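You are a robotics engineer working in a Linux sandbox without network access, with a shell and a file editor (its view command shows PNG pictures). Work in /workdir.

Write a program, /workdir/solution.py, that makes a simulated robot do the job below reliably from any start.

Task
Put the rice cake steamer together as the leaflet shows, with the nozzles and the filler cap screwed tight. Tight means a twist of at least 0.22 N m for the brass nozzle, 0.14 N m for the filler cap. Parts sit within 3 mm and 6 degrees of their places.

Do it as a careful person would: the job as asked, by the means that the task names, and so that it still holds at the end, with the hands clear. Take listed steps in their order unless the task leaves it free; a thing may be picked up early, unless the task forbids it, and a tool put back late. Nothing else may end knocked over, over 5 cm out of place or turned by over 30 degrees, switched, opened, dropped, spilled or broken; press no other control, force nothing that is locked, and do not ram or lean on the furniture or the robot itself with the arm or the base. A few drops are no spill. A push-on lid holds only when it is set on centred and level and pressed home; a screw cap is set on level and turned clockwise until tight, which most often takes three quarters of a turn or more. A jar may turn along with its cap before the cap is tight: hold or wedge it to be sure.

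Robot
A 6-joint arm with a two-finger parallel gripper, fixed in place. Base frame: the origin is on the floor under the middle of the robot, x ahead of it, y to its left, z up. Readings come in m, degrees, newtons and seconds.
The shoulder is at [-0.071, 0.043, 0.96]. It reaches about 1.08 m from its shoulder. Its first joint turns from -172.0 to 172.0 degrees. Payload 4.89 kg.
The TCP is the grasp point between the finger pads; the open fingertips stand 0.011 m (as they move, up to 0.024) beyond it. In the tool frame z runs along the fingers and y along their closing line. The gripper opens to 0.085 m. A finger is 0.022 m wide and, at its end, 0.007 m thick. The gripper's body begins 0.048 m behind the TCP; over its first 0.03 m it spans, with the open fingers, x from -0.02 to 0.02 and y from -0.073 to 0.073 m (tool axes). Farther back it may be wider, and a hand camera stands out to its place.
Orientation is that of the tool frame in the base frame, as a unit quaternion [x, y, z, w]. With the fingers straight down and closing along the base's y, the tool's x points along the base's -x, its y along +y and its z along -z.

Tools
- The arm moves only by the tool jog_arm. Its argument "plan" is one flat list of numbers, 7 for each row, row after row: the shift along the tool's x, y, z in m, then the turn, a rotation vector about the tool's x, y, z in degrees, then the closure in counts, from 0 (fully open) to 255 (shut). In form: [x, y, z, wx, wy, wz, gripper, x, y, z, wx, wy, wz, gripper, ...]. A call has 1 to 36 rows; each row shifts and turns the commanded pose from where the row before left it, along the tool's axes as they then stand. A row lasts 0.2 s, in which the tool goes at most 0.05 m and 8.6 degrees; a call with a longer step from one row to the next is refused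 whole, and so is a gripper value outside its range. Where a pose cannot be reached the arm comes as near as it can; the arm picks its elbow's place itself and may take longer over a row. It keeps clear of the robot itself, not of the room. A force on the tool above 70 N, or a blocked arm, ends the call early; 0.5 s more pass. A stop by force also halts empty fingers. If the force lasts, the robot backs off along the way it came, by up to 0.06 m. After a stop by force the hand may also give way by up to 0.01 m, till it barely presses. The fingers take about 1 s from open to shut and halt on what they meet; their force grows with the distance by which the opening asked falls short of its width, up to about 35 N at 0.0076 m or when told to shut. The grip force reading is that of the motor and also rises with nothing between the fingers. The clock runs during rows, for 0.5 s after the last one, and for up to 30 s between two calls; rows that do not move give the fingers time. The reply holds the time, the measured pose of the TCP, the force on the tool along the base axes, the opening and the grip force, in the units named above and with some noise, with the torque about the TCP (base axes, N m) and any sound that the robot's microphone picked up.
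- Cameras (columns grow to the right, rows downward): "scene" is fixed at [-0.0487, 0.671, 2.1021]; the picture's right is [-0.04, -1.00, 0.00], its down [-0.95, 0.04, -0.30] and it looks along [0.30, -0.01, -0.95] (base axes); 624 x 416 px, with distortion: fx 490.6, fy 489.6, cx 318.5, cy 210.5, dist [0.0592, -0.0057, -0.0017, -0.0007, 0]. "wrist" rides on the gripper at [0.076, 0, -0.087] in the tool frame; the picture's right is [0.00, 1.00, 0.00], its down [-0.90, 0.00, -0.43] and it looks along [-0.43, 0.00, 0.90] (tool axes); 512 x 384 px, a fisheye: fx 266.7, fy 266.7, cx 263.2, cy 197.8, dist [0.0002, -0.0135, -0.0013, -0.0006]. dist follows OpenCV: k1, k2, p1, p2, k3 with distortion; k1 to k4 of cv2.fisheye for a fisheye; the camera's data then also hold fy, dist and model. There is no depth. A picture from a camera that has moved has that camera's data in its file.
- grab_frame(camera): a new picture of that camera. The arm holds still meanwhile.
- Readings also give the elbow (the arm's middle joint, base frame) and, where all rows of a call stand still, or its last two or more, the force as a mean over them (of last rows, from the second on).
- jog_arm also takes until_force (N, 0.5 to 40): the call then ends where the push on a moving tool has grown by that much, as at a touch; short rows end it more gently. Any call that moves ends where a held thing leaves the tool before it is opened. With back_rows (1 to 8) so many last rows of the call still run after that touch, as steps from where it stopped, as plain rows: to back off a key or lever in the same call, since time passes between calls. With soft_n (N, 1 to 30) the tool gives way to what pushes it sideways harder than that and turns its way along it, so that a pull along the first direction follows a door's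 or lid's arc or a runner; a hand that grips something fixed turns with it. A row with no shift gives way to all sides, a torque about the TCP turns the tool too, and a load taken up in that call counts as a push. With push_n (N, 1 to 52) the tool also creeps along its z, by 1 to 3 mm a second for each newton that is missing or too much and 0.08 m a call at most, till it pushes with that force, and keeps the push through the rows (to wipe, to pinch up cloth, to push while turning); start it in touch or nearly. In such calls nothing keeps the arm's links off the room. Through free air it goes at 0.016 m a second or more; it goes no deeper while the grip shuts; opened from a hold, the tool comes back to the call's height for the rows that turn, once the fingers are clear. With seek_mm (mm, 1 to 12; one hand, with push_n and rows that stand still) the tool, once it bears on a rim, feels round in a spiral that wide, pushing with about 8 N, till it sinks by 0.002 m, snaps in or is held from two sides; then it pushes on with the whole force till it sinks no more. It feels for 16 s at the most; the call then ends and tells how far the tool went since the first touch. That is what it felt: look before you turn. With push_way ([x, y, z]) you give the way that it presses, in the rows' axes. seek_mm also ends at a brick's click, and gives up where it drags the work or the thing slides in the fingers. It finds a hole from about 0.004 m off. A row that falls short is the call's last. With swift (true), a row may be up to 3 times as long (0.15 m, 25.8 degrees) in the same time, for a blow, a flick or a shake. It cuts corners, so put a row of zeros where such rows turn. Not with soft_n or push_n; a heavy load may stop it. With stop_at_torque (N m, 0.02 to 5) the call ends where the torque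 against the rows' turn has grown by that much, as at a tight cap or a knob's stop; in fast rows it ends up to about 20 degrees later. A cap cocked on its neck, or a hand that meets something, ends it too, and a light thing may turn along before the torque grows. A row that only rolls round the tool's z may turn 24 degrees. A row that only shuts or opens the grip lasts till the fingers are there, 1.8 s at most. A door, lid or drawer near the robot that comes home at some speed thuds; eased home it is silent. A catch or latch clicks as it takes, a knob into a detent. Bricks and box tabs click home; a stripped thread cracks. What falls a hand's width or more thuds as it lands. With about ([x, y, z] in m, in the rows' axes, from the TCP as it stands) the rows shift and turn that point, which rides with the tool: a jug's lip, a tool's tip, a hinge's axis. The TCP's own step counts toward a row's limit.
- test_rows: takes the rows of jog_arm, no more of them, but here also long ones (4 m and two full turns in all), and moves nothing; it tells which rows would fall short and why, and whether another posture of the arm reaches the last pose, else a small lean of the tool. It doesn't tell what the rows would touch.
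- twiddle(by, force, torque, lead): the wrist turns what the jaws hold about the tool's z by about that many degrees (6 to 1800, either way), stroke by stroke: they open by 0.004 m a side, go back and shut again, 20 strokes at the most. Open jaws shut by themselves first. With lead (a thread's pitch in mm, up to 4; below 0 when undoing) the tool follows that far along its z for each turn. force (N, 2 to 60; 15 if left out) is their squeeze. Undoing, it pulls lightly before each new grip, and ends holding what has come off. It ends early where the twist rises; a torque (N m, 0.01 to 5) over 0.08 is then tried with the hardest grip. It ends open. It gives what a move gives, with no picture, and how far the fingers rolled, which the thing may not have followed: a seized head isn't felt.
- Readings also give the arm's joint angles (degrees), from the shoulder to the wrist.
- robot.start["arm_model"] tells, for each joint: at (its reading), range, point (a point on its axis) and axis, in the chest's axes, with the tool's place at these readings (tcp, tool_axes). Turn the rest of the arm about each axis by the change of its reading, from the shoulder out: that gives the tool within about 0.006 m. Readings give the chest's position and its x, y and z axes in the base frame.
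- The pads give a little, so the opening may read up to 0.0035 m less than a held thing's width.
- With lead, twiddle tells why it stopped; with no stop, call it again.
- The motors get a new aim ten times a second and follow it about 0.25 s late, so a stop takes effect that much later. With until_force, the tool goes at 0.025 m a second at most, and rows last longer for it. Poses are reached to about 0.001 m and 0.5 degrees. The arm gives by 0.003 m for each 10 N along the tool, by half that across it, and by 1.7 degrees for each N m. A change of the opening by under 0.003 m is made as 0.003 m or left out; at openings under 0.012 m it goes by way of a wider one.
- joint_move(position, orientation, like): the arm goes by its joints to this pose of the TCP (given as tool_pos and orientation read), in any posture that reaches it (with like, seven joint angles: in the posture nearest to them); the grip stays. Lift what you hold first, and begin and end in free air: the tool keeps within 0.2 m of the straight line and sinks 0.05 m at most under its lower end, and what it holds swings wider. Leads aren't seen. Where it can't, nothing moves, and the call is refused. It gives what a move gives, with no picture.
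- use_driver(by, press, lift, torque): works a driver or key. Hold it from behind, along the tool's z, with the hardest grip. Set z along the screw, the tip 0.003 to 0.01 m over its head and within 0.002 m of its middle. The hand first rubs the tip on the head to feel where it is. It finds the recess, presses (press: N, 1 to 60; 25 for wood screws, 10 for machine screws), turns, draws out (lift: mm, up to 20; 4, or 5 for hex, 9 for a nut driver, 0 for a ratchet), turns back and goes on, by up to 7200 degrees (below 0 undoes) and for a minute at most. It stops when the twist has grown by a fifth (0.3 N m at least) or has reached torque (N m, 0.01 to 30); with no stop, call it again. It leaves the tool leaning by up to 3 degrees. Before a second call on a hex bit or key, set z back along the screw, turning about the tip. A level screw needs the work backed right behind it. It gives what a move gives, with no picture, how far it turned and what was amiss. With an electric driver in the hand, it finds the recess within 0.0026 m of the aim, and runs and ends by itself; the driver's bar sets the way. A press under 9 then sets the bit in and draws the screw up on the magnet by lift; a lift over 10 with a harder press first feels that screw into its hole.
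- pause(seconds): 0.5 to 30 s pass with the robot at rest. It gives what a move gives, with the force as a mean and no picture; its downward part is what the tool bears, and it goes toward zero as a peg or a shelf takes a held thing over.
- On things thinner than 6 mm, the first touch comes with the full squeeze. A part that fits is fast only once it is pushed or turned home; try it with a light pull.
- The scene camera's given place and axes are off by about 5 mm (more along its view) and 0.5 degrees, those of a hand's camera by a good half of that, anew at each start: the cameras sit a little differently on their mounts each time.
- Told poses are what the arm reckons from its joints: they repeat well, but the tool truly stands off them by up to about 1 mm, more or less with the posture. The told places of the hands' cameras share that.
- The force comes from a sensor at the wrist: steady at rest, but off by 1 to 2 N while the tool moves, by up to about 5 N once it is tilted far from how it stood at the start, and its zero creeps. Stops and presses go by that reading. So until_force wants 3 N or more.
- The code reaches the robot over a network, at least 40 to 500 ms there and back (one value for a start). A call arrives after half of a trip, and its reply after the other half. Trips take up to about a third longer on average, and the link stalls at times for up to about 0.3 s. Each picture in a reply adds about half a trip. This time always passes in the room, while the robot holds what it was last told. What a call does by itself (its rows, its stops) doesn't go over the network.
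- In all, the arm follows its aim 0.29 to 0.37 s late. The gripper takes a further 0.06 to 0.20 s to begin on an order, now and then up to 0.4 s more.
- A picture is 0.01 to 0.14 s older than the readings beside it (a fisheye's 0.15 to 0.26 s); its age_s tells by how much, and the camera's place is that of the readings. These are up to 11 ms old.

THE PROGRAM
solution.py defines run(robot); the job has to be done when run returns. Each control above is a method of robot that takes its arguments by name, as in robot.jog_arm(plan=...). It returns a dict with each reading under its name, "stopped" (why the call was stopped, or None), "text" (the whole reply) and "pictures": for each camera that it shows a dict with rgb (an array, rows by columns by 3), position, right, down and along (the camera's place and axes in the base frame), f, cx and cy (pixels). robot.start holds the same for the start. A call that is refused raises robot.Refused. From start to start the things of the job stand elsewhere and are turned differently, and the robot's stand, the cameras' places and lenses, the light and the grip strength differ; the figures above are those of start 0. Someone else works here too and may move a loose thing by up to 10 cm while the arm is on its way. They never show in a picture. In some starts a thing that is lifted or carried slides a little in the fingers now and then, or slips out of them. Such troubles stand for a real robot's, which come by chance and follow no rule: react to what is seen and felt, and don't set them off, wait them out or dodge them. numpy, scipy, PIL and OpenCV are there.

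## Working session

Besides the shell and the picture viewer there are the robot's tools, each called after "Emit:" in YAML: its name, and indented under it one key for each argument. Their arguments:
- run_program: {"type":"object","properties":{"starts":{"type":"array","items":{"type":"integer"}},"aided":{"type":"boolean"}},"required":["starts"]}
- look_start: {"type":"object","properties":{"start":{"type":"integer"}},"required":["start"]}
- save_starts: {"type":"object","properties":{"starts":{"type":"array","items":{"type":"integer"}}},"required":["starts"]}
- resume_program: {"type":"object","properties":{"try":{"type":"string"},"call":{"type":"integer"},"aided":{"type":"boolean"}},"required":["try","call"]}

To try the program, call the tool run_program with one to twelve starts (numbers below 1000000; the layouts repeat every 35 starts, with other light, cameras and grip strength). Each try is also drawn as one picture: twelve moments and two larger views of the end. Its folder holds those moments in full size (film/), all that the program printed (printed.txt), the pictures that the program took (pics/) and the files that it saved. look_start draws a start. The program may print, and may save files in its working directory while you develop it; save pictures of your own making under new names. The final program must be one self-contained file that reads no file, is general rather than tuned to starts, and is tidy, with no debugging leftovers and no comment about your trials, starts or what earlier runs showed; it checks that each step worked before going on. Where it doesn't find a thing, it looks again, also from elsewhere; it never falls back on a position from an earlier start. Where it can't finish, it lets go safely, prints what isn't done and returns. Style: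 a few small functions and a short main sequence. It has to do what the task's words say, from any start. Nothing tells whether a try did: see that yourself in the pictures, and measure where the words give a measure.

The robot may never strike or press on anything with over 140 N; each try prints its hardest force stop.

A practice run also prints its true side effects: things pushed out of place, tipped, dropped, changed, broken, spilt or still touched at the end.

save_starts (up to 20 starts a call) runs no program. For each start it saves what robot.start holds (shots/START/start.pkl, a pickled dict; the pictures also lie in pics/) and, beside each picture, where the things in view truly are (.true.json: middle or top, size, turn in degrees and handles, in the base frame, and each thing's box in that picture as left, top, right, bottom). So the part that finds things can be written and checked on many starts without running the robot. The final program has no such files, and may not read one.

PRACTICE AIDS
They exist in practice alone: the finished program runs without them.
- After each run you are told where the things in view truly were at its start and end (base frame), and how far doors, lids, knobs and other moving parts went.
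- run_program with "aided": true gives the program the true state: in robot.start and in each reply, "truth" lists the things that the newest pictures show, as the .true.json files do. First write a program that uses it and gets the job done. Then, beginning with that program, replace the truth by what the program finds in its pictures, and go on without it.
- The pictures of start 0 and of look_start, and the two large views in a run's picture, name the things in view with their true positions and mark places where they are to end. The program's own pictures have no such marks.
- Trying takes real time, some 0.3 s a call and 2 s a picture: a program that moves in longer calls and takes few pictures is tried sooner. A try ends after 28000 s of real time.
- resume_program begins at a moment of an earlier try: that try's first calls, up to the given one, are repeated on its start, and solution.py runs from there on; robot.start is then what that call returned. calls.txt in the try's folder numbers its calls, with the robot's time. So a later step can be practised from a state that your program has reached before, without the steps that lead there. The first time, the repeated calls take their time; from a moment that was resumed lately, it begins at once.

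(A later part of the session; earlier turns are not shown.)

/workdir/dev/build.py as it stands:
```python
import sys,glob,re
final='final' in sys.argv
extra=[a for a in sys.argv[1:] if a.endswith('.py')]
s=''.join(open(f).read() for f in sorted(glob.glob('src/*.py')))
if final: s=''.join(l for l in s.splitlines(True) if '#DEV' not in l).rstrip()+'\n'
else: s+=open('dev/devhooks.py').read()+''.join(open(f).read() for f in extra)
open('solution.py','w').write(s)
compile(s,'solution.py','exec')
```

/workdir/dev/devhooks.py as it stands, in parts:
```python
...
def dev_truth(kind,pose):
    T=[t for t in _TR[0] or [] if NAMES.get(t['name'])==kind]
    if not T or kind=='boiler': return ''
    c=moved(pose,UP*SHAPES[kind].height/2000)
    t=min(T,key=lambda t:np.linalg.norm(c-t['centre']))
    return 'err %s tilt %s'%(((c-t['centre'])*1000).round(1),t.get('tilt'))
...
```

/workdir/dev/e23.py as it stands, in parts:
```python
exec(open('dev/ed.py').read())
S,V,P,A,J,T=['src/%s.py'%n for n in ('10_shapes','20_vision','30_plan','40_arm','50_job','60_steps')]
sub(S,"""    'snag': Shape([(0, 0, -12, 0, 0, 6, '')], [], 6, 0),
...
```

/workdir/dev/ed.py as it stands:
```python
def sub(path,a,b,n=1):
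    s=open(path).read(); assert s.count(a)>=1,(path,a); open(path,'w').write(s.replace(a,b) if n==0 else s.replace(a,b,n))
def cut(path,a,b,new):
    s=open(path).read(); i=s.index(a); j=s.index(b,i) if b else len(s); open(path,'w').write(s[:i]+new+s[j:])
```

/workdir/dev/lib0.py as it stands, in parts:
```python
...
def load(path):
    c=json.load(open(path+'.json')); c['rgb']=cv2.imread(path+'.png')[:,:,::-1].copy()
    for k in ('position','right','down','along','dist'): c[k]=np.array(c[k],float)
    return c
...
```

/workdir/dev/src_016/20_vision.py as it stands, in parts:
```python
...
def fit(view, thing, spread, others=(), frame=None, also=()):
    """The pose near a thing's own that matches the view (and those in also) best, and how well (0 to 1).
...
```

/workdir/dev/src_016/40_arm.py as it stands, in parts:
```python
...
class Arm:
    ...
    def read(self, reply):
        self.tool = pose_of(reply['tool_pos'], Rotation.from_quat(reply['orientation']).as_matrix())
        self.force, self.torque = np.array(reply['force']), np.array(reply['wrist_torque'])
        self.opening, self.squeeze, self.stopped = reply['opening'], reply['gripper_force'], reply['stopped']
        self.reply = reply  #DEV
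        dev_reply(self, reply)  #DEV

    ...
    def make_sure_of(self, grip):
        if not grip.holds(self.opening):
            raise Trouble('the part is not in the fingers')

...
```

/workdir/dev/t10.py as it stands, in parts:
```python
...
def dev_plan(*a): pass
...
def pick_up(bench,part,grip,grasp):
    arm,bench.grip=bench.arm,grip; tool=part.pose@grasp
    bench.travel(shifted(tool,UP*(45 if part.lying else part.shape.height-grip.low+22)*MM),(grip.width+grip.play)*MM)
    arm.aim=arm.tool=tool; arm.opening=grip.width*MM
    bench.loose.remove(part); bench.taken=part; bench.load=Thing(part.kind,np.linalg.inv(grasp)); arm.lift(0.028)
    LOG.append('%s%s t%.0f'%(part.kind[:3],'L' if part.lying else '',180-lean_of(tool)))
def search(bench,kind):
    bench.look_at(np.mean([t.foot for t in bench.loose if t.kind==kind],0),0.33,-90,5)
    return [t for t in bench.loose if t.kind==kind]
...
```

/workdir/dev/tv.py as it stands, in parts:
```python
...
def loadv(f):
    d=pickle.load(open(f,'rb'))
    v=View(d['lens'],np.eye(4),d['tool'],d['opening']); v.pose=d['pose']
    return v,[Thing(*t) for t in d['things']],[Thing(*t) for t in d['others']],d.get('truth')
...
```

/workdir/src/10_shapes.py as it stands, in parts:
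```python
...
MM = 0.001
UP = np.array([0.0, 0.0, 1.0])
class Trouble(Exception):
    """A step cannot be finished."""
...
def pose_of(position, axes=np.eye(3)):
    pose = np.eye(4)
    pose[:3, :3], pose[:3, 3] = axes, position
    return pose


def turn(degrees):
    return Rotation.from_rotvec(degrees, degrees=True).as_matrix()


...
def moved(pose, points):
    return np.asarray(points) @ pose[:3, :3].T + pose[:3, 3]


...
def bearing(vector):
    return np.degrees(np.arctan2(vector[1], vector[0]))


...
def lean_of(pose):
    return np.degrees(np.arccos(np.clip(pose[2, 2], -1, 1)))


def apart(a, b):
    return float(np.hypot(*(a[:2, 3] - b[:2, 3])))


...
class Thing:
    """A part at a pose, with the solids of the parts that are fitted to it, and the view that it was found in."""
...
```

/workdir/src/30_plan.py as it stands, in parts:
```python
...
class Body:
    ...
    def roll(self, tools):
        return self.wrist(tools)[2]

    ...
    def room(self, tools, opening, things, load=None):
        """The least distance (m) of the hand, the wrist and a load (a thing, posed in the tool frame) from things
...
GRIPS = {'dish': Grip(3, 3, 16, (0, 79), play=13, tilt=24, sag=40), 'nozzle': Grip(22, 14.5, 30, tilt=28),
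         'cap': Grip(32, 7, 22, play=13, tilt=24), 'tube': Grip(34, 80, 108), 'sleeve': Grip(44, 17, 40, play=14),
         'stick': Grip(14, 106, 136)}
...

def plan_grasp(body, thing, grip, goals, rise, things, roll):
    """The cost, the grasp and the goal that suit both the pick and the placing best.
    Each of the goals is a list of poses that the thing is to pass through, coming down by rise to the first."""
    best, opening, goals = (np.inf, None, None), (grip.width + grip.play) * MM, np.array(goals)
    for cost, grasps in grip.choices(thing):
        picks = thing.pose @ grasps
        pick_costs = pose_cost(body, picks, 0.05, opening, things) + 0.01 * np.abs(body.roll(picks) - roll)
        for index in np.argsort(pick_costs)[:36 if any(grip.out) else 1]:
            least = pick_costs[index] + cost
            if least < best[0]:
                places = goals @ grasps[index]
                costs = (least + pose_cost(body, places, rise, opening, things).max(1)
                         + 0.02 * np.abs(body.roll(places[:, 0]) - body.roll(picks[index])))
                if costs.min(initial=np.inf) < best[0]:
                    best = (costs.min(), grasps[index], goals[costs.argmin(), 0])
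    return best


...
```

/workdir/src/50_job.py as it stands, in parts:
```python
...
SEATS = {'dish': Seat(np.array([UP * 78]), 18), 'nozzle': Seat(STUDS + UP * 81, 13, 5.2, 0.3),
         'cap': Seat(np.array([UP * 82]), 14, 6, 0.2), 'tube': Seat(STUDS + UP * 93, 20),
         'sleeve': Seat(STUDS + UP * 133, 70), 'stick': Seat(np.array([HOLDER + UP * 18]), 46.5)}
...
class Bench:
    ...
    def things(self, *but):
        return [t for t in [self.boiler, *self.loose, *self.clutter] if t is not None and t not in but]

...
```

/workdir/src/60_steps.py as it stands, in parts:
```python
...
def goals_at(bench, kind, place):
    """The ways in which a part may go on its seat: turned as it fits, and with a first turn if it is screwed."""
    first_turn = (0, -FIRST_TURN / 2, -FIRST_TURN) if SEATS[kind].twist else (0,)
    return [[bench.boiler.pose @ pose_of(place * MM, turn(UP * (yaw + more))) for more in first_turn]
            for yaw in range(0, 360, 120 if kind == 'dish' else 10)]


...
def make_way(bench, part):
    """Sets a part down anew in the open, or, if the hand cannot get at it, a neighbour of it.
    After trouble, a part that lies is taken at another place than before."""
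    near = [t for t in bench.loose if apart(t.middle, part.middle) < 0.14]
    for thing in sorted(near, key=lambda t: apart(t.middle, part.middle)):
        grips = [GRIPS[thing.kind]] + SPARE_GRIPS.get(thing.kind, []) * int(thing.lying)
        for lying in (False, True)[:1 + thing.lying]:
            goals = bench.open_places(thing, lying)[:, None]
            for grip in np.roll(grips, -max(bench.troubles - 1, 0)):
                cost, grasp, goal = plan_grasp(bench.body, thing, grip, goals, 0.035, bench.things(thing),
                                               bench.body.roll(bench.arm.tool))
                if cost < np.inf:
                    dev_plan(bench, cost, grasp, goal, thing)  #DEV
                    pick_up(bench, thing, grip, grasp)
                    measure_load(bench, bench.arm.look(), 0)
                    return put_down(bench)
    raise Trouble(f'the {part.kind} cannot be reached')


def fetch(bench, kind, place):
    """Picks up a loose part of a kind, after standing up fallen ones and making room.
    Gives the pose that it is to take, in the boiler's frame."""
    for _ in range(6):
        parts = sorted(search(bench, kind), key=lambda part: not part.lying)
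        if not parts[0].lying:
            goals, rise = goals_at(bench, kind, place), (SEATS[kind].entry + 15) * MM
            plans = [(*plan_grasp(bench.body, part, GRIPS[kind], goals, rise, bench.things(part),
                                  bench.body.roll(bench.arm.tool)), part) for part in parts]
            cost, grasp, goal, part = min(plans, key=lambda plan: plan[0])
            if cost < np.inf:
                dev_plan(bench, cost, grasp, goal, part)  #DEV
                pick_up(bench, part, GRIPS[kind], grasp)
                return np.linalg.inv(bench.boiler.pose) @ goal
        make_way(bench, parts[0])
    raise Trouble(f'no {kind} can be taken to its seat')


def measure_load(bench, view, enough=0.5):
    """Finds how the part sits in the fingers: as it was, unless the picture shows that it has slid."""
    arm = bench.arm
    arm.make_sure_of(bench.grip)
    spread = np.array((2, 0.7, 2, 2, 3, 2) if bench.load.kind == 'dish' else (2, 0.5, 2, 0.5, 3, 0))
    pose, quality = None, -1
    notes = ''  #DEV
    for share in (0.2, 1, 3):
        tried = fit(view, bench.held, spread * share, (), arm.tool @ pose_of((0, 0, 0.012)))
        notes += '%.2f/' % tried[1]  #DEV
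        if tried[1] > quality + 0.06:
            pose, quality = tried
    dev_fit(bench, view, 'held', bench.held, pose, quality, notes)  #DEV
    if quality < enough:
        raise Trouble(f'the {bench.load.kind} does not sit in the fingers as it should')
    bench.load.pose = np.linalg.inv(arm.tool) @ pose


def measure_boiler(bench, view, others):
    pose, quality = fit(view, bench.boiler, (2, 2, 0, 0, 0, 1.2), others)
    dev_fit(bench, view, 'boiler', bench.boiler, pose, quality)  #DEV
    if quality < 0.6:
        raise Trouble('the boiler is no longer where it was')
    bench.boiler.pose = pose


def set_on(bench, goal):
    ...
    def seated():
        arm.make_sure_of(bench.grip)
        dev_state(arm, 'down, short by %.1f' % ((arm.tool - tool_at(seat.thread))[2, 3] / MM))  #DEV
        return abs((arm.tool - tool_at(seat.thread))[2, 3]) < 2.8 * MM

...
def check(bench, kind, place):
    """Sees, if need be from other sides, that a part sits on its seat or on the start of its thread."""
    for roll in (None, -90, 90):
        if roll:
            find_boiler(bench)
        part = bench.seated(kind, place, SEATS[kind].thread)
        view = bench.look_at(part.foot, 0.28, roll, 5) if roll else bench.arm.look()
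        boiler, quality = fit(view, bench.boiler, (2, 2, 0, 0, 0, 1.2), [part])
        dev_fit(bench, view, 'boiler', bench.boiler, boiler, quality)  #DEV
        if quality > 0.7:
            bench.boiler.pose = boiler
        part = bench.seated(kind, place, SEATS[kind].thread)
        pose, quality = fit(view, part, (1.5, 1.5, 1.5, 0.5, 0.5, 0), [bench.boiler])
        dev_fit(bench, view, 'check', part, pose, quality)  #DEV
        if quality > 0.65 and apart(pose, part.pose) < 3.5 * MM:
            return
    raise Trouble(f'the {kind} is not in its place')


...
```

```bash
cd /workdir && rm -rf dev/src_017 && cp -r src dev/src_017 && cat > dev/e24.py <<'EOF'
exec(open('dev/ed.py').read())
S,V,P,A,J,T=['src/%s.py'%n for n in ('10_shapes','20_vision','30_plan','40_arm','50_job','60_steps')]
cut(T,"def fetch(","def measure_boiler(",'''def fetch(bench, kind, place):
    """Picks up a loose part of a kind, if need be after standing it up or making room.
    Gives the pose that it is to take, in the boiler's frame."""
    goals, rise = goals_at(bench, kind, place), (SEATS[kind].entry + 15) * MM
    for _ in range(6):
        parts = search(bench, kind)
        plans = [(*plan_grasp(bench, part, GRIPS[kind], goals, rise), part) for part in parts if not part.lying]
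        cost, grasp, goal, part = min(plans, key=lambda plan: plan[0], default=[np.inf] * 4)
        if cost < np.inf:
            dev_plan(bench, cost, grasp, goal, part)  #DEV
            pick_up(bench, part, GRIPS[kind], grasp)
            return np.linalg.inv(bench.boiler.pose) @ goal
        make_way(bench, parts[0])
    raise Trouble(f'no {kind} can be taken to its seat')


def measure_load(bench, view, enough=0.5):
    """Finds how the part sits in the fingers: as it was, unless the picture shows that it has slid down or swung."""
    arm = bench.arm
    arm.make_sure_of(bench.grip)
    pads = pose_of(moved(arm.tool, (0, 0, 0.012)), turn(UP * bearing(arm.tool[:3, 0])))
    spread = np.array((2, 0.7, 2, 2, 3, 2) if bench.load.kind == 'dish' else (2, 0.5, 2, 0.5, 3, 0))
    pose, quality = None, -1
    notes = ''  #DEV
    for share in (0.2, 0.2 + 5 * np.eye(6)[2], 1, 3):
        tried = fit(view, bench.held, spread * share, (), pads)
        notes += '%.2f/' % tried[1]  #DEV
        if tried[1] > quality + 0.08:
            pose, quality = tried
    dev_fit(bench, view, 'held', bench.held, pose, quality, notes)  #DEV
    if quality < enough:
        raise Trouble(f'the {bench.load.kind} does not sit in the fingers as it should')
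    bench.load.pose = np.linalg.inv(arm.tool) @ pose


''')
sub(T,"""                cost, grasp, goal = plan_grasp(bench.body, thing, grip, goals, 0.035, bench.things(thing),
                                               bench.body.roll(bench.arm.tool))
""","""                cost, grasp, goal = plan_grasp(bench, thing, grip, goals, 0.035)
""")
sub(P,"def plan_grasp(body, thing, grip, goals, rise, things, roll):","def plan_grasp(bench, thing, grip, goals, rise):")
sub(P,"    best, opening, goals = (np.inf","    body, things, roll = bench.body, bench.things(thing), bench.body.roll(bench.arm.tool)\n    best, opening, goals = (np.inf")
sub(T,"[2, 3]) < 2.8 * MM","[2, 3]) < (2.8 if seat.thread else seat.entry / 3) * MM")
sub(T,"if quality > 0.65 and apart(pose, part.pose) < 3.5 * MM:","if quality > 0.65 and np.linalg.norm(pose[:3, 3] - part.foot) < 5 * MM:")
EOF
python3 dev/e24.py && python3 dev/build.py dev/x7.py && cat > dev/t15.py <<'EOF'
exec(open('dev/tv.py').read())
import re
class A: make_sure_of=lambda s,g:None
class B(Bench):
    def __init__(s): pass
def dev_fit(bench,view,tag,thing,pose,q,note=''): print('  new',note,'moved',((pose-thing.pose)[:3,3]*1000).round(1),'lean %.1f'%lean_of(pose),dev_truth(thing.kind,pose))
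for f in sorted(glob.glob('runs/01[4567]_*/printed.txt')):
    for l in open(f):
        m=re.search(r'([\d./]+) held (\w+) q ([\d.]+) moved \[([^\]]*)\] turn \[([^\]]*)\] lean ([\d.]+) err \[([^\]]*)\] tilt (\d+) \[v(\d+)',l)
        if m and float(m[6])<20:
            mv=np.array(m[4].split(),float); tn=np.array(m[5].split(),float)
            if np.linalg.norm(mv)>(3.5 if m[2]!='dish' else 4.5):
                v,T,O,tr=loadv(glob.glob(f[:-11]+'v%03d_held*.pkl'%int(m[9]))[0]); _TR[0]=tr
                before=pose_of(T[0].foot-mv/1000,turn(tn).T@T[0].pose[:3,:3])
                b=B(); b.arm=A(); b.arm.tool=v.tool; b.grip=None; b.load=Thing(T[0].kind,np.linalg.inv(v.tool)@before)
                print(f[5:-12],m[2],m[1],'moved',mv,'lean',m[6],'err',m[7]); measure_load(b,v,0)
EOF
OMP_NUM_THREADS=1 python3 dev/t15.py 2>&1 | cut -c1-130
```

```text
014_start1 dish 0.28/0.36/0.98/ moved [ -5.1   8.1 -22.2] lean 17.3 err -0.4 -0.6 -0.7
  new 0.30/0.38/0.32/0.80/ moved [ -2.9  10.3 -24.7] lean 16.5 err [ 1.6  1.6 -3.1] tilt 18
014_start10 dish 0.95/0.97/0.96/ moved [-0.4 -1.9 -4.3] lean 2.5 err  0.7 -1.1 -0.4
  new 0.69/0.72/0.98/0.98/ moved [-0.2 -1.8 -4.5] lean 2.7 err [ 0.9 -1.  -0.6] tilt 3
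014_start15 dish 0.46/0.98/0.97/ moved [-0.4 -0.6 -6.7] lean 3.9 err 0.1 0.5 0.5
  new 0.55/0.76/0.99/0.96/ moved [-0.4 -0.6 -6.7] lean 3.9 err [0.1 0.5 0.5] tilt 4
014_start44 dish 0.93/0.97/0.97/ moved [-1.3 -0.  -4.4] lean 2.8 err -0.5  0.6 -0.5
  new 0.95/0.83/0.98/0.98/ moved [-1.3  0.  -4.4] lean 2.7 err [-0.5  0.6 -0.5] tilt 3
015_start10 dish 0.73/0.98/0.98/ moved [-0.8 -0.9 -4.7] lean 3.2 err  1.1 -0.3 -0.8
  new 0.74/0.68/0.98/0.98/ moved [-0.8 -1.  -4.6] lean 3.1 err [ 1.1 -0.4 -0.8] tilt 3
015_start12 dish 0.91/0.96/0.97/ moved [-0.8  0.1 -4.6] lean 2.4 err -1.7 -0.1  0.3
  new 0.90/0.87/0.97/0.97/ moved [-0.8  0.1 -4.6] lean 2.4 err [-1.7 -0.1  0.3] tilt 2
016_start36 dish 0.38/0.96/0.96/ moved [-1.1  1.  -6.8] lean 4.9 err -0.3 -0.7 -0.2
  new 0.37/0.53/0.96/0.96/ moved [-1.1  1.  -6.7] lean 4.9 err [-0.4 -0.7 -0.2] tilt 5
016_start41 sleeve 0.59/0.98/0.97/ moved [-1.6 -1.3  5.9] lean 0.4 err -0.6 -0.  -0.3
  new 0.61/0.87/0.93/0.97/ moved [-1.6 -1.4  5.9] lean 0.5 err [-0.7 -0.1 -0.2] tilt 0
016_start43 tube 0.45/0.59/0.67/ moved [  9.4  -6.4 -17.3] lean 4.1 err  4.3 -4.8  3.2
  new 0.44/0.66/0.57/0.79/ moved [  3.1   1.3 -19.7] lean 1.7 err [ 0.6 -0.8  0.8] tilt 1
016_start43 tube 0.63/0.95/0.93/ moved [-6.5  7.8 -2.1] lean 4.0 err  1.  -0.3 -0.1
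  new 0.63/0.67/0.94/0.94/ moved [-6.5  7.8 -2. ] lean 4.0 err [ 1.  -0.3 -0.1] tilt 4
016_start43 stick 0.71/0.84/0.91/ moved [ 5.6 -1.3  0.4] lean 2.2 err  3.  -0.7 -0.2
  new 0.80/0.77/0.84/0.93/ moved [ 5.6 -1.3  0.8] lean 2.4 err [ 2.8 -0.7  0.1] tilt 0
016_start54 stick 0.74/0.98/0.96/ moved [ 3.8 -0.7 -0.1] lean 1.3 err  2.2 -0.5  0.1
  new 0.72/0.70/0.94/0.97/ moved [ 4.  -0.7 -0.1] lean 1.4 err [ 2.3 -0.5  0.1] tilt 0
016_start79 tube 0.56/0.59/1.00/ moved [  0.4  -0.  -15.2] lean 0.6 err 0.  0.9 0.1
  new 0.53/0.98/0.57/1.00/ moved [  0.4  -0.2 -15.3] lean 0.3 err [0.2 1.  0. ] tilt 1
017_start37 stick 0.78/0.87/0.95/ moved [ 2.  -1.5 -4.5] lean 0.4 err  1.8 -1.1 -2.2
  new 0.77/0.89/0.90/0.95/ moved [ 1.  -0.7 -2.2] lean 0.6 err [ 0.3 -0.2  0. ] tilt 0
017_start51 dish 0.37/0.97/0.97/ moved [ 0.2 -1.5 -6.8] lean 4.1 err -0.5  0.6  1.5
  new 0.37/0.63/0.97/0.96/ moved [ 0.2 -1.5 -6.8] lean 4.1 err [-0.5  0.6  1.5] tilt 4
017_start53 stick 0.83/0.83/0.94/ moved [-1.  -0.2 -3.6] lean 1.4 err -2.2  0.4 -2.7
  new 0.81/0.85/0.88/0.94/ moved [-1.  -0.2 -3.5] lean 1.3 err [-2.1  0.5 -2.6] tilt 0
017_start53 stick 0.74/0.86/0.96/ moved [ 4.1 -2.9 -1.5] lean 4.3 err -4.   1.2 -5.2
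  new 0.71/0.84/0.88/0.95/ moved [ 4.1 -3.  -1.4] lean 4.3 err [-4.   1.2 -5.1] tilt 2
017_start53 stick 0.90/0.90/0.96/ moved [ 4.8 -2.1 -0.5] lean 1.8 err  2.5 -0.8  0.1
  new 0.91/0.91/0.92/0.91/ moved [ 1.6 -0.6  0.3] lean 0.8 err [0.4 0.1 0.9] tilt 0
017_start82 sleeve 0.57/0.92/0.86/ moved [ 0.7  0.1 -6. ] lean 0.4 err  0.5 -0.3  0.6
  new 0.56/0.90/0.86/0.88/ moved [ 0.1  0.2 -6.1] lean 0.1 err [ 0.  -0.1  0.4] tilt 1
```

```bash
cd /workdir && ls && ls dev | head -80 && wc -l src/*.py && ls runs
```

```text
dev
pics
runs
shots
solution.py
src
start0
a.png
b.png
ba.py
ba0.pkl
build.py
devhooks.py
e1.py
e2.py
e20.py
e21.py
e22.py
e23.py
e24.py
e3.py
e4.py
e5.py
e6.py
e7.py
ed.py
geo.py
grid.py
head0.py
lg.sh
lg2.sh
lib0.py
m0.png
m1.png
m2.png
m3.png
meas.py
montage.py
mount0.pkl
src_014
src_015
src_016
src_017
t1.py
t10.py
t11.py
t11s.txt
t11t.txt
t12.py
t13.py
t14.py
t15.py
t2.py
t3.py
t4.py
t5.py
t6.py
t7.py
t8.py
t9.py
t_detect.py
t_plan.py
tune.py
tv.py
x1.py
x2.py
x3.py
x4.py
x5.py
x6.py
x7.py
  160 src/10_shapes.py
  304 src/20_vision.py
  224 src/30_plan.py
   73 src/40_arm.py
  190 src/50_job.py
  345 src/60_steps.py
 1296 total
002_start1
003_start0
004_start0
005_start0
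006_start0
007_start0
008_start0
009_start0
010_start0
011_start0
012_start1
012_start2
012_start3
012_start4
013_start1
013_start16
013_start2
014_start1
014_start10
014_start11
014_start15
014_start17
014_start3
014_start41
014_start44
014_start47
014_start5
014_start7
014_start8
015_start0
015_start1
015_start10
015_start12
015_start15
015_start17
015_start19
015_start44
015_start47
015_start6
015_start7
015_start8
016_start35
016_start36
016_start38
016_start41
016_start42
016_start43
016_start45
016_start47
016_start50
016_start52
016_start54
016_start79
017_start37
017_start39
017_start40
017_start46
017_start48
017_start49
017_start51
017_start53
017_start71
017_start77
017_start82
017_start87
```

```bash
cd /workdir && python3 dev/build.py final && wc -l solution.py && sed -n 1,420p solution.py
```

```text
1259 solution.py
"""Puts the rice cake steamer together: dish, nozzles, filler cap, tubes, sleeves, push stick."""
from contextlib import suppress
from dataclasses import dataclass

import cv2
import numpy as np
from scipy.optimize import least_squares
from scipy.spatial import ConvexHull
from scipy.spatial.transform import Rotation

MM = 0.001
UP = np.array([0.0, 0.0, 1.0])


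class Trouble(Exception):
    """A step cannot be finished."""


# ---------------------------------------------------------------- poses

def pose_of(position, axes=np.eye(3)):
    pose = np.eye(4)
    pose[:3, :3], pose[:3, 3] = axes, position
    return pose


def turn(degrees):
    return Rotation.from_rotvec(degrees, degrees=True).as_matrix()


def turn_of(axes):
    return Rotation.from_matrix(axes).as_rotvec(degrees=True)


def moved(pose, points):
    return np.asarray(points) @ pose[:3, :3].T + pose[:3, 3]


def shifted(pose, shift):
    return pose_of(pose[:3, 3] + shift, pose[:3, :3])


def polar(radius, degrees, z=0.0):
    a = np.radians(degrees)
    return np.stack(np.broadcast_arrays(radius * np.cos(a), radius * np.sin(a), z), -1)


def bearing(vector):
    return np.degrees(np.arctan2(vector[1], vector[0]))


def wrapped(degrees):
    return (degrees + 180.0) % 360.0 - 180.0


def lean_of(pose):
    return np.degrees(np.arccos(np.clip(pose[2, 2], -1, 1)))


def apart(a, b):
    return float(np.hypot(*(a[:2, 3] - b[:2, 3])))


# ---------------------------------------------------------------- the parts (mm, from the foot's middle)

@dataclass
class Shape:
    """solids: upright pipes (x, y, foot, top, bore radius, radius, edges that show), with the edges
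    b(ase), o(uter rim), f(ar rim), i(nner rim), s(ides). colours: rings (height, radius, colour) that tell the part.
    flank: the radius of the side that shows when it lies."""
    solids: list
    colours: list
    radius: float
    height: float
    flank: float = 0.0


STUDS = polar(54.0, np.array([90.0, 210.0, 330.0]))
HOLDER = polar(102.0, 130.0)
SHAPES = {
    'boiler': Shape([(0, 0, 0, 76, 0, 84.5, 'o'), (0, 0, 78, 94, 7.4, 11, 'bos'), (0, 0, 94, 96, 7.4, 9, 'i'),
                     (*HOLDER[:2], 10, 64.5, 11, 14, 'i'), (104, 0, 45, 66, 0, 26, ''), (-104, 0, 45, 66, 0, 26, '')]
                    + [(x, y, 78, 94, 2.5, 5.5, 'is') for x, y, _ in STUDS],
                    [(78, 30, 'pale'), (78, 76, 'pale'), (95, 9, 'warm'), (78, 105, 'wood')], 85, 96),
    'dish': Shape([(0, 0, 0, 3, 18, 44, 'i'), (0, 0, 0.5, 15.8, 77.5, 80.5, 'bo')]
                  + [(x, y, 0, 3, 6.75, 9, 'i') for x, y, _ in STUDS],
                  [(3, 25, 'white'), (3, 42, 'white'), (3, 12, 'vivid')], 80.5, 16),
    'nozzle': Shape([(0, 0, 0.4, 12.5, 6, 17.8, 'bos'), (0, 0, 12.5, 29.6, 6, 11, 'os'), (0, 0, 29.6, 32, 6.2, 9, 'i')],
                    [(12, 15, 'brass'), (31, 9, 'brass'), (32, 2, 'dark')], 18, 32, 12),
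    'cap': Shape([(0, 0, 0.6, 19.8, 0, 16, 'bos'), (0, 0, 19.8, 22, 0, 13, '')],
                 [(22, 4, 'red'), (22, 13, 'red')], 16, 22, 16),
    'tube': Shape([(0, 0, 0, 36, 11.6, 17, 'bs'), (0, 0, 37, 38.8, 11.6, 19.8, 'o'), (0, 0, 40, 108.3, 11.6, 17, 'os'),
                   (0, 0, 108.3, 110, 11.6, 15, 'i')],
                  [(110, 14, 'wood'), (110, 3, 'dark'), (110, 8, 'dark')], 20, 110, 17),
    'sleeve': Shape([(0, 0, 0.8, 39.7, 17.75, 22.2, 'bos'), (0, 0, 1, 38.7, 17.75, 21, 'i')],
                    [(40, 20, 'purple')], 22, 40, 22),
    'stick': Shape([(0, 0, 0, 50.3, 0, 10.1, 'bs'), (0, 0, 54, 135.5, 0, 7, 'fs')],
                   [(136, 4, 'brown'), (105, 4, 'brown'), (75, 4, 'brown'), (40, 7, 'brown')], 10, 138, 8),
    'stand': Shape([(0, 0, 0, 21, 10.5, 17, 'i')], [], 17, 21),
}
BARE_BOILER = [(78, 32, 'grey'), (78, 74, 'grey'), (95, 9, 'brass'), (78, 105, 'wood')]
TURNS = {'boiler': range(0, 360, 24), 'dish': range(0, 120, 24)}
STANDS = {'stick': [tuple(SHAPES['stand'].solids), ()]}
# The holder's mouth and the handles' grips tell which way the boiler faces.
MARKS = {'dark': HOLDER + polar(5, np.arange(0, 360, 60), 64),
         'brown': np.array([(x, y, 58) for x in (-114, 114) for y in (-10, 0, 10)])}
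# hue from, hue to, least and most saturation, least and most brightness
COLOURS = {'red': (-14, 12, 0.6, 1, 0.3, 1), 'purple': (-105, -65, 0.35, 1, 0.08, 1),
           'vivid': (-180, 180, 0.3, 1, 0.1, 1), 'brass': (30, 62, 0.6, 1, 0.2, 1),
           'wood': (28, 64, 0.2, 0.72, 0.4, 1), 'brown': (5, 31, 0.5, 1, 0.12, 1),
           'pale': (-180, 180, 0, 0.3, 0.25, 1), 'white': (-180, 180, 0, 0.25, 0.6, 1),
           'warm': (-14, 62, 0.6, 1, 0.2, 1), 'grey': (-180, 180, 0, 0.3, 0.25, 0.85),
           'dark': (-180, 180, 0, 1, 0, 0.36)}


@dataclass(eq=False)
class Thing:
    """A part at a pose, with the solids of the parts that are fitted to it, and the view that it was found in."""
    kind: str
    pose: np.ndarray
    fitted: tuple = ()
    view: object = None

    def at(self, pose):
        return Thing(self.kind, pose, self.fitted)

    @property
    def solids(self):
        return [*self.shape.solids, *self.fitted]

    @property
    def shape(self):
        return SHAPES[self.kind]

    @property
    def foot(self):
        return self.pose[:3, 3]

    @property
    def middle(self):
        return self.pose @ pose_of(UP * self.shape.height / 2 * MM)

    @property
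    def lying(self):
        return lean_of(self.pose) > 45

    def skin(self, sag=0.0):
        """Points round the part, and down to sag (mm) under its foot."""
        levels = np.linspace(-sag, self.shape.height, 5)[:, None]
        return moved(self.pose, polar(self.shape.radius, np.arange(0, 360, 20), levels).reshape(-1, 3) * MM)

    def overlaps(self, other):
        a, b = (moved(t.pose, np.linspace(0, UP * t.shape.height * MM, 20)) for t in (self, other))
        return np.linalg.norm(a[:, None] - b, axis=2).min() < 0.6 * (self.shape.radius + other.shape.radius) * MM


def laid(kind, place, heading):
    """A part that lies with its middle over a place on the ground and its top toward heading; its x is up."""
    shape, axes = SHAPES[kind], turn(UP * (heading + 180)) @ turn([0, -90, 0])
    return Thing(kind, pose_of(place + (UP * shape.flank - axes[:, 2] * shape.height / 2) * MM, axes))

# ---------------------------------------------------------------- seeing

SPAN = 0.28


def nudge(step):
    """The pose for a shift in mm and a turn in degrees."""
    return pose_of(step[:3] * MM, turn(step[3:]))


def finger_tip(opening):
    """How far the fingertips stand beyond the TCP."""
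    return np.sqrt(0.05715 ** 2 - (opening / 2 - 0.0049) ** 2) - 0.0328


class View:
    """A picture with its camera's pose, and the hand if that shows in it."""

    def __init__(self, picture, mount=np.eye(4), tool=None, opening=0.0):
        self.lens, self.tool, self.opening = picture, tool, opening
        axes = np.array([picture['right'], picture['down'], picture['along']], float).T
        self.pose = pose_of(picture['position'], Rotation.from_matrix(axes).as_matrix()) @ mount
        rgb = np.asarray(picture['rgb'], np.float32) / 255
        self.image = cv2.GaussianBlur(np.sqrt(rgb + 0.03), (0, 0), 0.7)
        hue, saturation, value = cv2.split(cv2.cvtColor(cv2.GaussianBlur(rgb, (0, 0), 0.5), cv2.COLOR_RGB2HSV))
        hue, value = wrapped(hue), np.minimum(value / np.percentile(value, 95), 1)
        self.colours = {name: ((hue >= h0) & (hue <= h1) & (saturation >= s0) & (saturation <= s1)
                               & (value >= v0) & (value <= v1)).astype(np.float32)
                        for name, (h0, h1, s0, s1, v0, v1) in COLOURS.items()}
        soft = cv2.GaussianBlur(self.image, (0, 0), 0.8)
        gx, gy = np.gradient(soft, axis=1), np.gradient(soft, axis=0)
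        self.slopes = np.dstack([(gx * gx).sum(2), 2 * (gx * gy).sum(2), (gy * gy).sum(2)])
        self.colours['edge'] = np.minimum(np.sqrt((gx * gx + gy * gy).sum(2)) / 0.04, 1)

    def pixels(self, points, mount=np.eye(4)):
        x, y, z = np.moveaxis(moved(np.linalg.inv(self.pose @ mount), points), -1, 0)
        k = self.lens['dist']
        if self.lens['model'] == 'fisheye':
            r = np.hypot(x, y) + 1e-9
            t = np.arctan2(r, z)
            scale = np.where(t < 1.05, t * np.polyval([k[3], k[2], k[1], k[0], 1], t * t), 9.0) / r
            u, v = x * scale, y * scale
        else:
            a, b = x / z, y / z
            r2 = a * a + b * b
            scale = np.where((r2 < 2) & (z > 0), np.polyval([k[4], k[1], k[0], 1], r2), 9.0)
            u = a * scale + 2 * k[2] * a * b + k[3] * (r2 + 2 * a * a)
            v = b * scale + k[2] * (r2 + 2 * b * b) + 2 * k[3] * a * b
        return np.stack([self.lens['f'] * u + self.lens['cx'], self.lens['fy'] * v + self.lens['cy']], -1)

    def shows(self, points, others=()):
        """Which points lie in the picture, hidden neither by the hand nor by the other things."""
        pixels, eye = self.pixels(points), self.pose[:3, 3]
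        free = np.all((pixels > 4) & (pixels < np.array(self.image.shape[1::-1]) - 5), -1)
        if self.tool is not None:
            free &= ~behind_hand(points, eye, self.tool, self.opening)
        for other in others:
            free &= ~behind(other, points, eye, -1.0)
        return free


def sample(image, pixels, how=cv2.INTER_LINEAR):
    return cv2.remap(image, pixels.astype(np.float32), None, how)


def slab(start, way, low, high):
    """The span of t for which start + t * way lies between low and high."""
    way = np.where(np.abs(way) < 1e-9, 1e-9, way)
    a, b = (low - start) / way, (high - start) / way
    return np.minimum(a, b), np.maximum(a, b)


def behind(thing, points, eye, shrink):
    """Which points a thing hides from the eye, its walls thinned by shrink mm."""
    inverse = np.linalg.inv(thing.pose)
    start = moved(inverse, points) / MM
    way = moved(inverse, eye) / MM - start
    hidden = np.zeros(len(start), bool)
    for x, y, foot, top, bore, radius, _ in thing.solids:
        t0, t1 = slab(start[:, 2], way[:, 2], foot + shrink, top - shrink)
        t0, t1 = np.maximum(t0, 0), np.minimum(t1, 1)
        p, d = start[:, :2] - (x, y), way[:, :2]
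        nearest = np.clip(-(p * d).sum(1) / ((d * d).sum(1) + 1e-9), t0, t1)
        r0, r1, least = (np.linalg.norm(p + t[:, None] * d, axis=1) for t in (t0, t1, nearest))
        hidden |= (t0 < t1) & (least < radius - shrink) & (np.maximum(r0, r1) > bore + shrink)
    return hidden


def behind_hand(points, eye, tool, opening):
    inverse = np.linalg.inv(tool)
    start = moved(inverse, points) / MM
    way = moved(inverse, eye) / MM - start
    half, tip = opening / 2 / MM, finger_tip(opening) / MM
    boxes = [((-12.5, half - 1.5, tip - 40), (12.5, half + 9, tip + 1.5)),
             ((-10, half, tip - 45), (10, half + 16, tip - 12)),
             ((-21, half - 1, -90), (21, 75, tip - 41)), ((-40, 0, -60), (21, 45, -47))]
    hidden = np.zeros(len(start), bool)
    for side in (np.array([1, 1, 1]), np.array([1, -1, 1])):
        for low, high in boxes:
            t0, t1 = slab(start * side, way * side, np.array(low), np.array(high))
            hidden |= np.maximum(t0.max(1), 0) < np.minimum(t1.min(1), 1)
    return hidden


def outline(view, thing, others=()):
    """The points of a thing's edges that show in a view (its own frame) and their normals in the picture."""
    eye = moved(np.linalg.inv(thing.pose), view.pose[:3, 3]) / MM
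    points, ways = [], []
    for x, y, foot, top, bore, radius, edges in thing.solids:
        toward, distance = bearing(eye - (x, y, 0)), np.hypot(eye[0] - x, eye[1] - y)
        for edge, z, r in (('b', foot, radius), ('o', top, radius), ('f', top, radius), ('i', top, bore)):
            if edge in edges:
                angles = np.linspace(0, 360, int(np.clip(3 * r, 24, 90)), endpoint=False)
                if edge == 'f' and eye[2] > top:
                    angles = toward + 90 + angles / 2
                points.append(polar(r, angles, z) + (x, y, 0))
                ways.append(polar(1.0, angles + 90))
        if 's' in edges and distance > 1.2 * radius:
            heights = np.arange(foot + 2, top - 1, 2.0 / np.sin(np.arctan2(distance, abs(eye[2] - top))))
            for side in (-1, 1):
                angle = toward + side * np.degrees(np.arccos(radius / distance))
                points.append(polar(radius, angle, heights) + (x, y, 0))
                ways.append(np.tile(UP, (len(heights), 1)))
    points, ways = np.vstack(points) * MM, np.vstack(ways) * 0.1 * MM
    placed = moved(thing.pose, points)
    free = view.shows(placed, others) & ~behind(thing, placed, view.pose[:3, 3], 0.15)
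    along = view.pixels(moved(thing.pose, points + ways)) - view.pixels(placed)
    normals = along[:, ::-1] * (1, -1) / (np.linalg.norm(along, axis=1, keepdims=True) + 1e-12)
    return points[free], normals[free]


def find_edges(view, pixels, normals, reach):
    """How far along each normal the picture's edge lies (px), and how much that counts (0 to 1)."""
    steps = np.arange(-reach - 0.5, reach + 0.51, 0.125)
    lines = sample(view.image, pixels[:, None] + steps[:, None] * normals[:, None], cv2.INTER_CUBIC)
    slope = np.linalg.norm(lines[:, 8:] - lines[:, :-8], axis=2)
    peaks = np.zeros_like(slope)
    peaks[:, 1:-1] = slope[:, 1:-1] * (slope[:, 1:-1] >= np.maximum(slope[:, :-2], slope[:, 2:]))
    best = (peaks * np.exp(-0.5 * (steps[4:-4] / reach) ** 2)).argmax(1)
    return steps[4:-4][best], np.clip((peaks[np.arange(len(best)), best] - 0.008) / 0.03, 0, 1)


def best_guesses(view, thing, spread, frame, others, count=4):
    """The steps (as for nudge, in frame) within about twice spread whose outline lies best on edges."""
    points, normals = outline(view, thing, others)
    if len(points) < 12:
        return []
    points, (nx, ny) = points[::1 + len(points) // 160], normals[::1 + len(points) // 160].T
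    steps = np.random.default_rng(0).normal(size=(500 * np.count_nonzero(spread) - 500, 6)) * spread
    local = moved(np.linalg.inv(frame) @ thing.pose, points)
    tried = moved(frame, local @ turn(steps[:, 3:]).transpose(0, 2, 1) + steps[:, None, :3] * MM)
    slope = (sample(view.slopes, view.pixels(tried)) * np.c_[nx * nx, nx * ny, ny * ny]).sum(2)
    score = np.minimum(np.sqrt(np.abs(slope)), 0.04).mean(1)
    return [np.zeros(6)] + list(steps[np.argsort(-score)[:count]])


def refine(views, thing, step, spread, frame, others):
    """Fits the outline to the edges. step and spread: six figures for the thing, six for the camera's mount.
    Gives the step, the pose and the share of the outline that lies on an edge."""
    free = np.flatnonzero(spread)
    local = np.linalg.inv(frame) @ thing.pose

    def pose_at(s):
        return frame @ nudge(s[:6]) @ local

    for reach in (4.0, 2.5, 1.5, 1.5, 1.5):
        rows, gaps, weights = [], [], []
        for view in views:
            points, normals = outline(view, thing.at(pose_at(step)), others)
            if len(points) < 12:
                return step, pose_at(step), 0.0
            pixels, *near = (view.pixels(moved(pose_at(s), points), nudge(s[6:]))
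                             for s in [step, *(step + 0.01 * np.eye(12)[free])])
            gap, weight = find_edges(view, pixels, normals, reach)
            rows.append(((np.array(near) - pixels) * normals).sum(2).T / 0.01)
            gaps.append(gap)
            weights.append(weight)
        rows, gaps, weights = np.vstack(rows), np.concatenate(gaps), np.concatenate(weights)
        change, prior = np.zeros(len(free)), 1 / spread[free] ** 2
        for _ in range(6):
            trust = weights / (1 + ((gaps - rows @ change) / (0.3 * reach)) ** 2)
            change = np.linalg.solve(rows.T * trust @ rows + np.diag(prior), rows.T * trust @ gaps - prior * step[free])
        step = step + change @ np.eye(12)[free]
    near = 0.75 + 0.05 / np.linalg.norm(views[0].pose[:3, 3] - thing.middle[:3, 3])
    return step, pose_at(step), float(np.mean(np.minimum(2 * weights, 1) * (np.abs(gaps - rows @ change) < near)))


def fit(view, thing, spread, others=(), frame=None, also=()):
    """The pose near a thing's own that matches the view (and those in also) best, and how well (0 to 1).
    spread: how far off it may be along (mm) and about (degrees) the axes of frame, else its own."""
    frame = thing.middle if frame is None else frame
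    spread = np.array(spread, float)
    fits = [refine([view, *also], thing, np.r_[step, np.zeros(6)], np.r_[spread, np.zeros(6)], frame, others)[1:]
            for step in best_guesses(view, thing, spread, frame, others)]
    return max(fits, key=lambda f: f[1], default=(thing.pose, 0.0))


def fit_askew(view, thing, others, also=()):
    """As fit, for a thing that may rest on anything at any slant."""
    size = 1 + thing.shape.radius / 80
    for share in (1, 1, 0.5):
        spread = np.array((3 * size, 3 * size, 3 * size, 6, 6, 8 * (thing.kind in TURNS))) * share
        pose, quality = fit(view, thing, spread, others, also=also)
        thing = thing.at(pose)
        if quality < 0.45:
            break
    return pose, quality


def facing(views, boiler, known=None):
    """Of the three poses that the boiler's studs allow, the one that its marks bear out; in doubt the known one."""
    def score(pose):
        hits = [sample(view.colours[colour], view.pixels(moved(pose, points * MM))[None]).mean()
                for view in views for colour, points in MARKS.items()]
        return np.mean(hits) + (0.3 * (pose[:3, 0] @ known.pose[:3, 0]) if known else 0)

    return max((boiler.pose @ pose_of(np.zeros(3), turn(UP * yaw)) for yaw in (0, 120, 240)), key=score)


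def find_mount(views, thing, spread):
    """The pose of a thing and the mount of the camera that fit all the views, and how well.
    spread: how far off the thing may be, as for fit."""
    frame, spread = pose_of(thing.foot), np.r_[spread, 3, 3, 3, 0.5, 0.5, 0.5]
    marks = np.array([(x, y, top) for x, y, _, top, *_ in thing.solids]) * MM
    fits = [fit(view, thing, (6, 6, 4, 0, 0, 2)) for view in views]

    def gaps(step):
        placed = moved(frame @ nudge(step[:6]) @ np.linalg.inv(frame) @ thing.pose, marks)
        return np.concatenate([quality ** 4 * (view.pixels(placed, nudge(step[6:])) - view.pixels(moved(pose, marks)))
                               for view, (pose, quality) in zip(views, fits)] + [step / (spread + 0.01)], None)

    step = least_squares(gaps, np.zeros(12), loss='soft_l1').x * (spread > 0)
    for _ in range(2):
        step, pose, quality = refine(views, thing, step, spread, frame, ())
    return pose, nudge(step[6:]), quality


def rings(colours):
    """The pattern of a part that stands."""
    return [(polar(radius, np.arange(0, 360, 5.0), z), colour) for z, radius, colour in colours]


def stripes(shape, heading):
    """The pattern of a part that lies: its colour between two edges."""
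    line = polar(np.linspace(-0.45, 0.45, 40) * shape.height, heading, shape.flank)
    aside = polar(shape.flank, heading + 90)
    return [(np.vstack([line - aside / 2, line + aside / 2]), shape.colours[0][2]),
            (line - aside, 'edge'), (line + aside, 'edge')]


def spot(view, patterns, size, middle, span, step, count):
    """The places within span of middle, size (mm) apart, where one of the patterns shows best, each with its score
    and that pattern's number. A pattern is a list of level sets of points (mm) with their colour."""
    ticks = np.arange(-span, span, step)
    grid = np.stack(np.broadcast_arrays(ticks[None, :], ticks[:, None], 0.0), -1) + middle
    planes, scores = {}, np.ones((len(patterns), *grid.shape[:2]), np.float32)
    for score, pattern in zip(scores, patterns):
        for points, colour in pattern:
            z, spots = points[0, 2], np.rint(points[:, 1::-1] * MM / step).astype(int)
```

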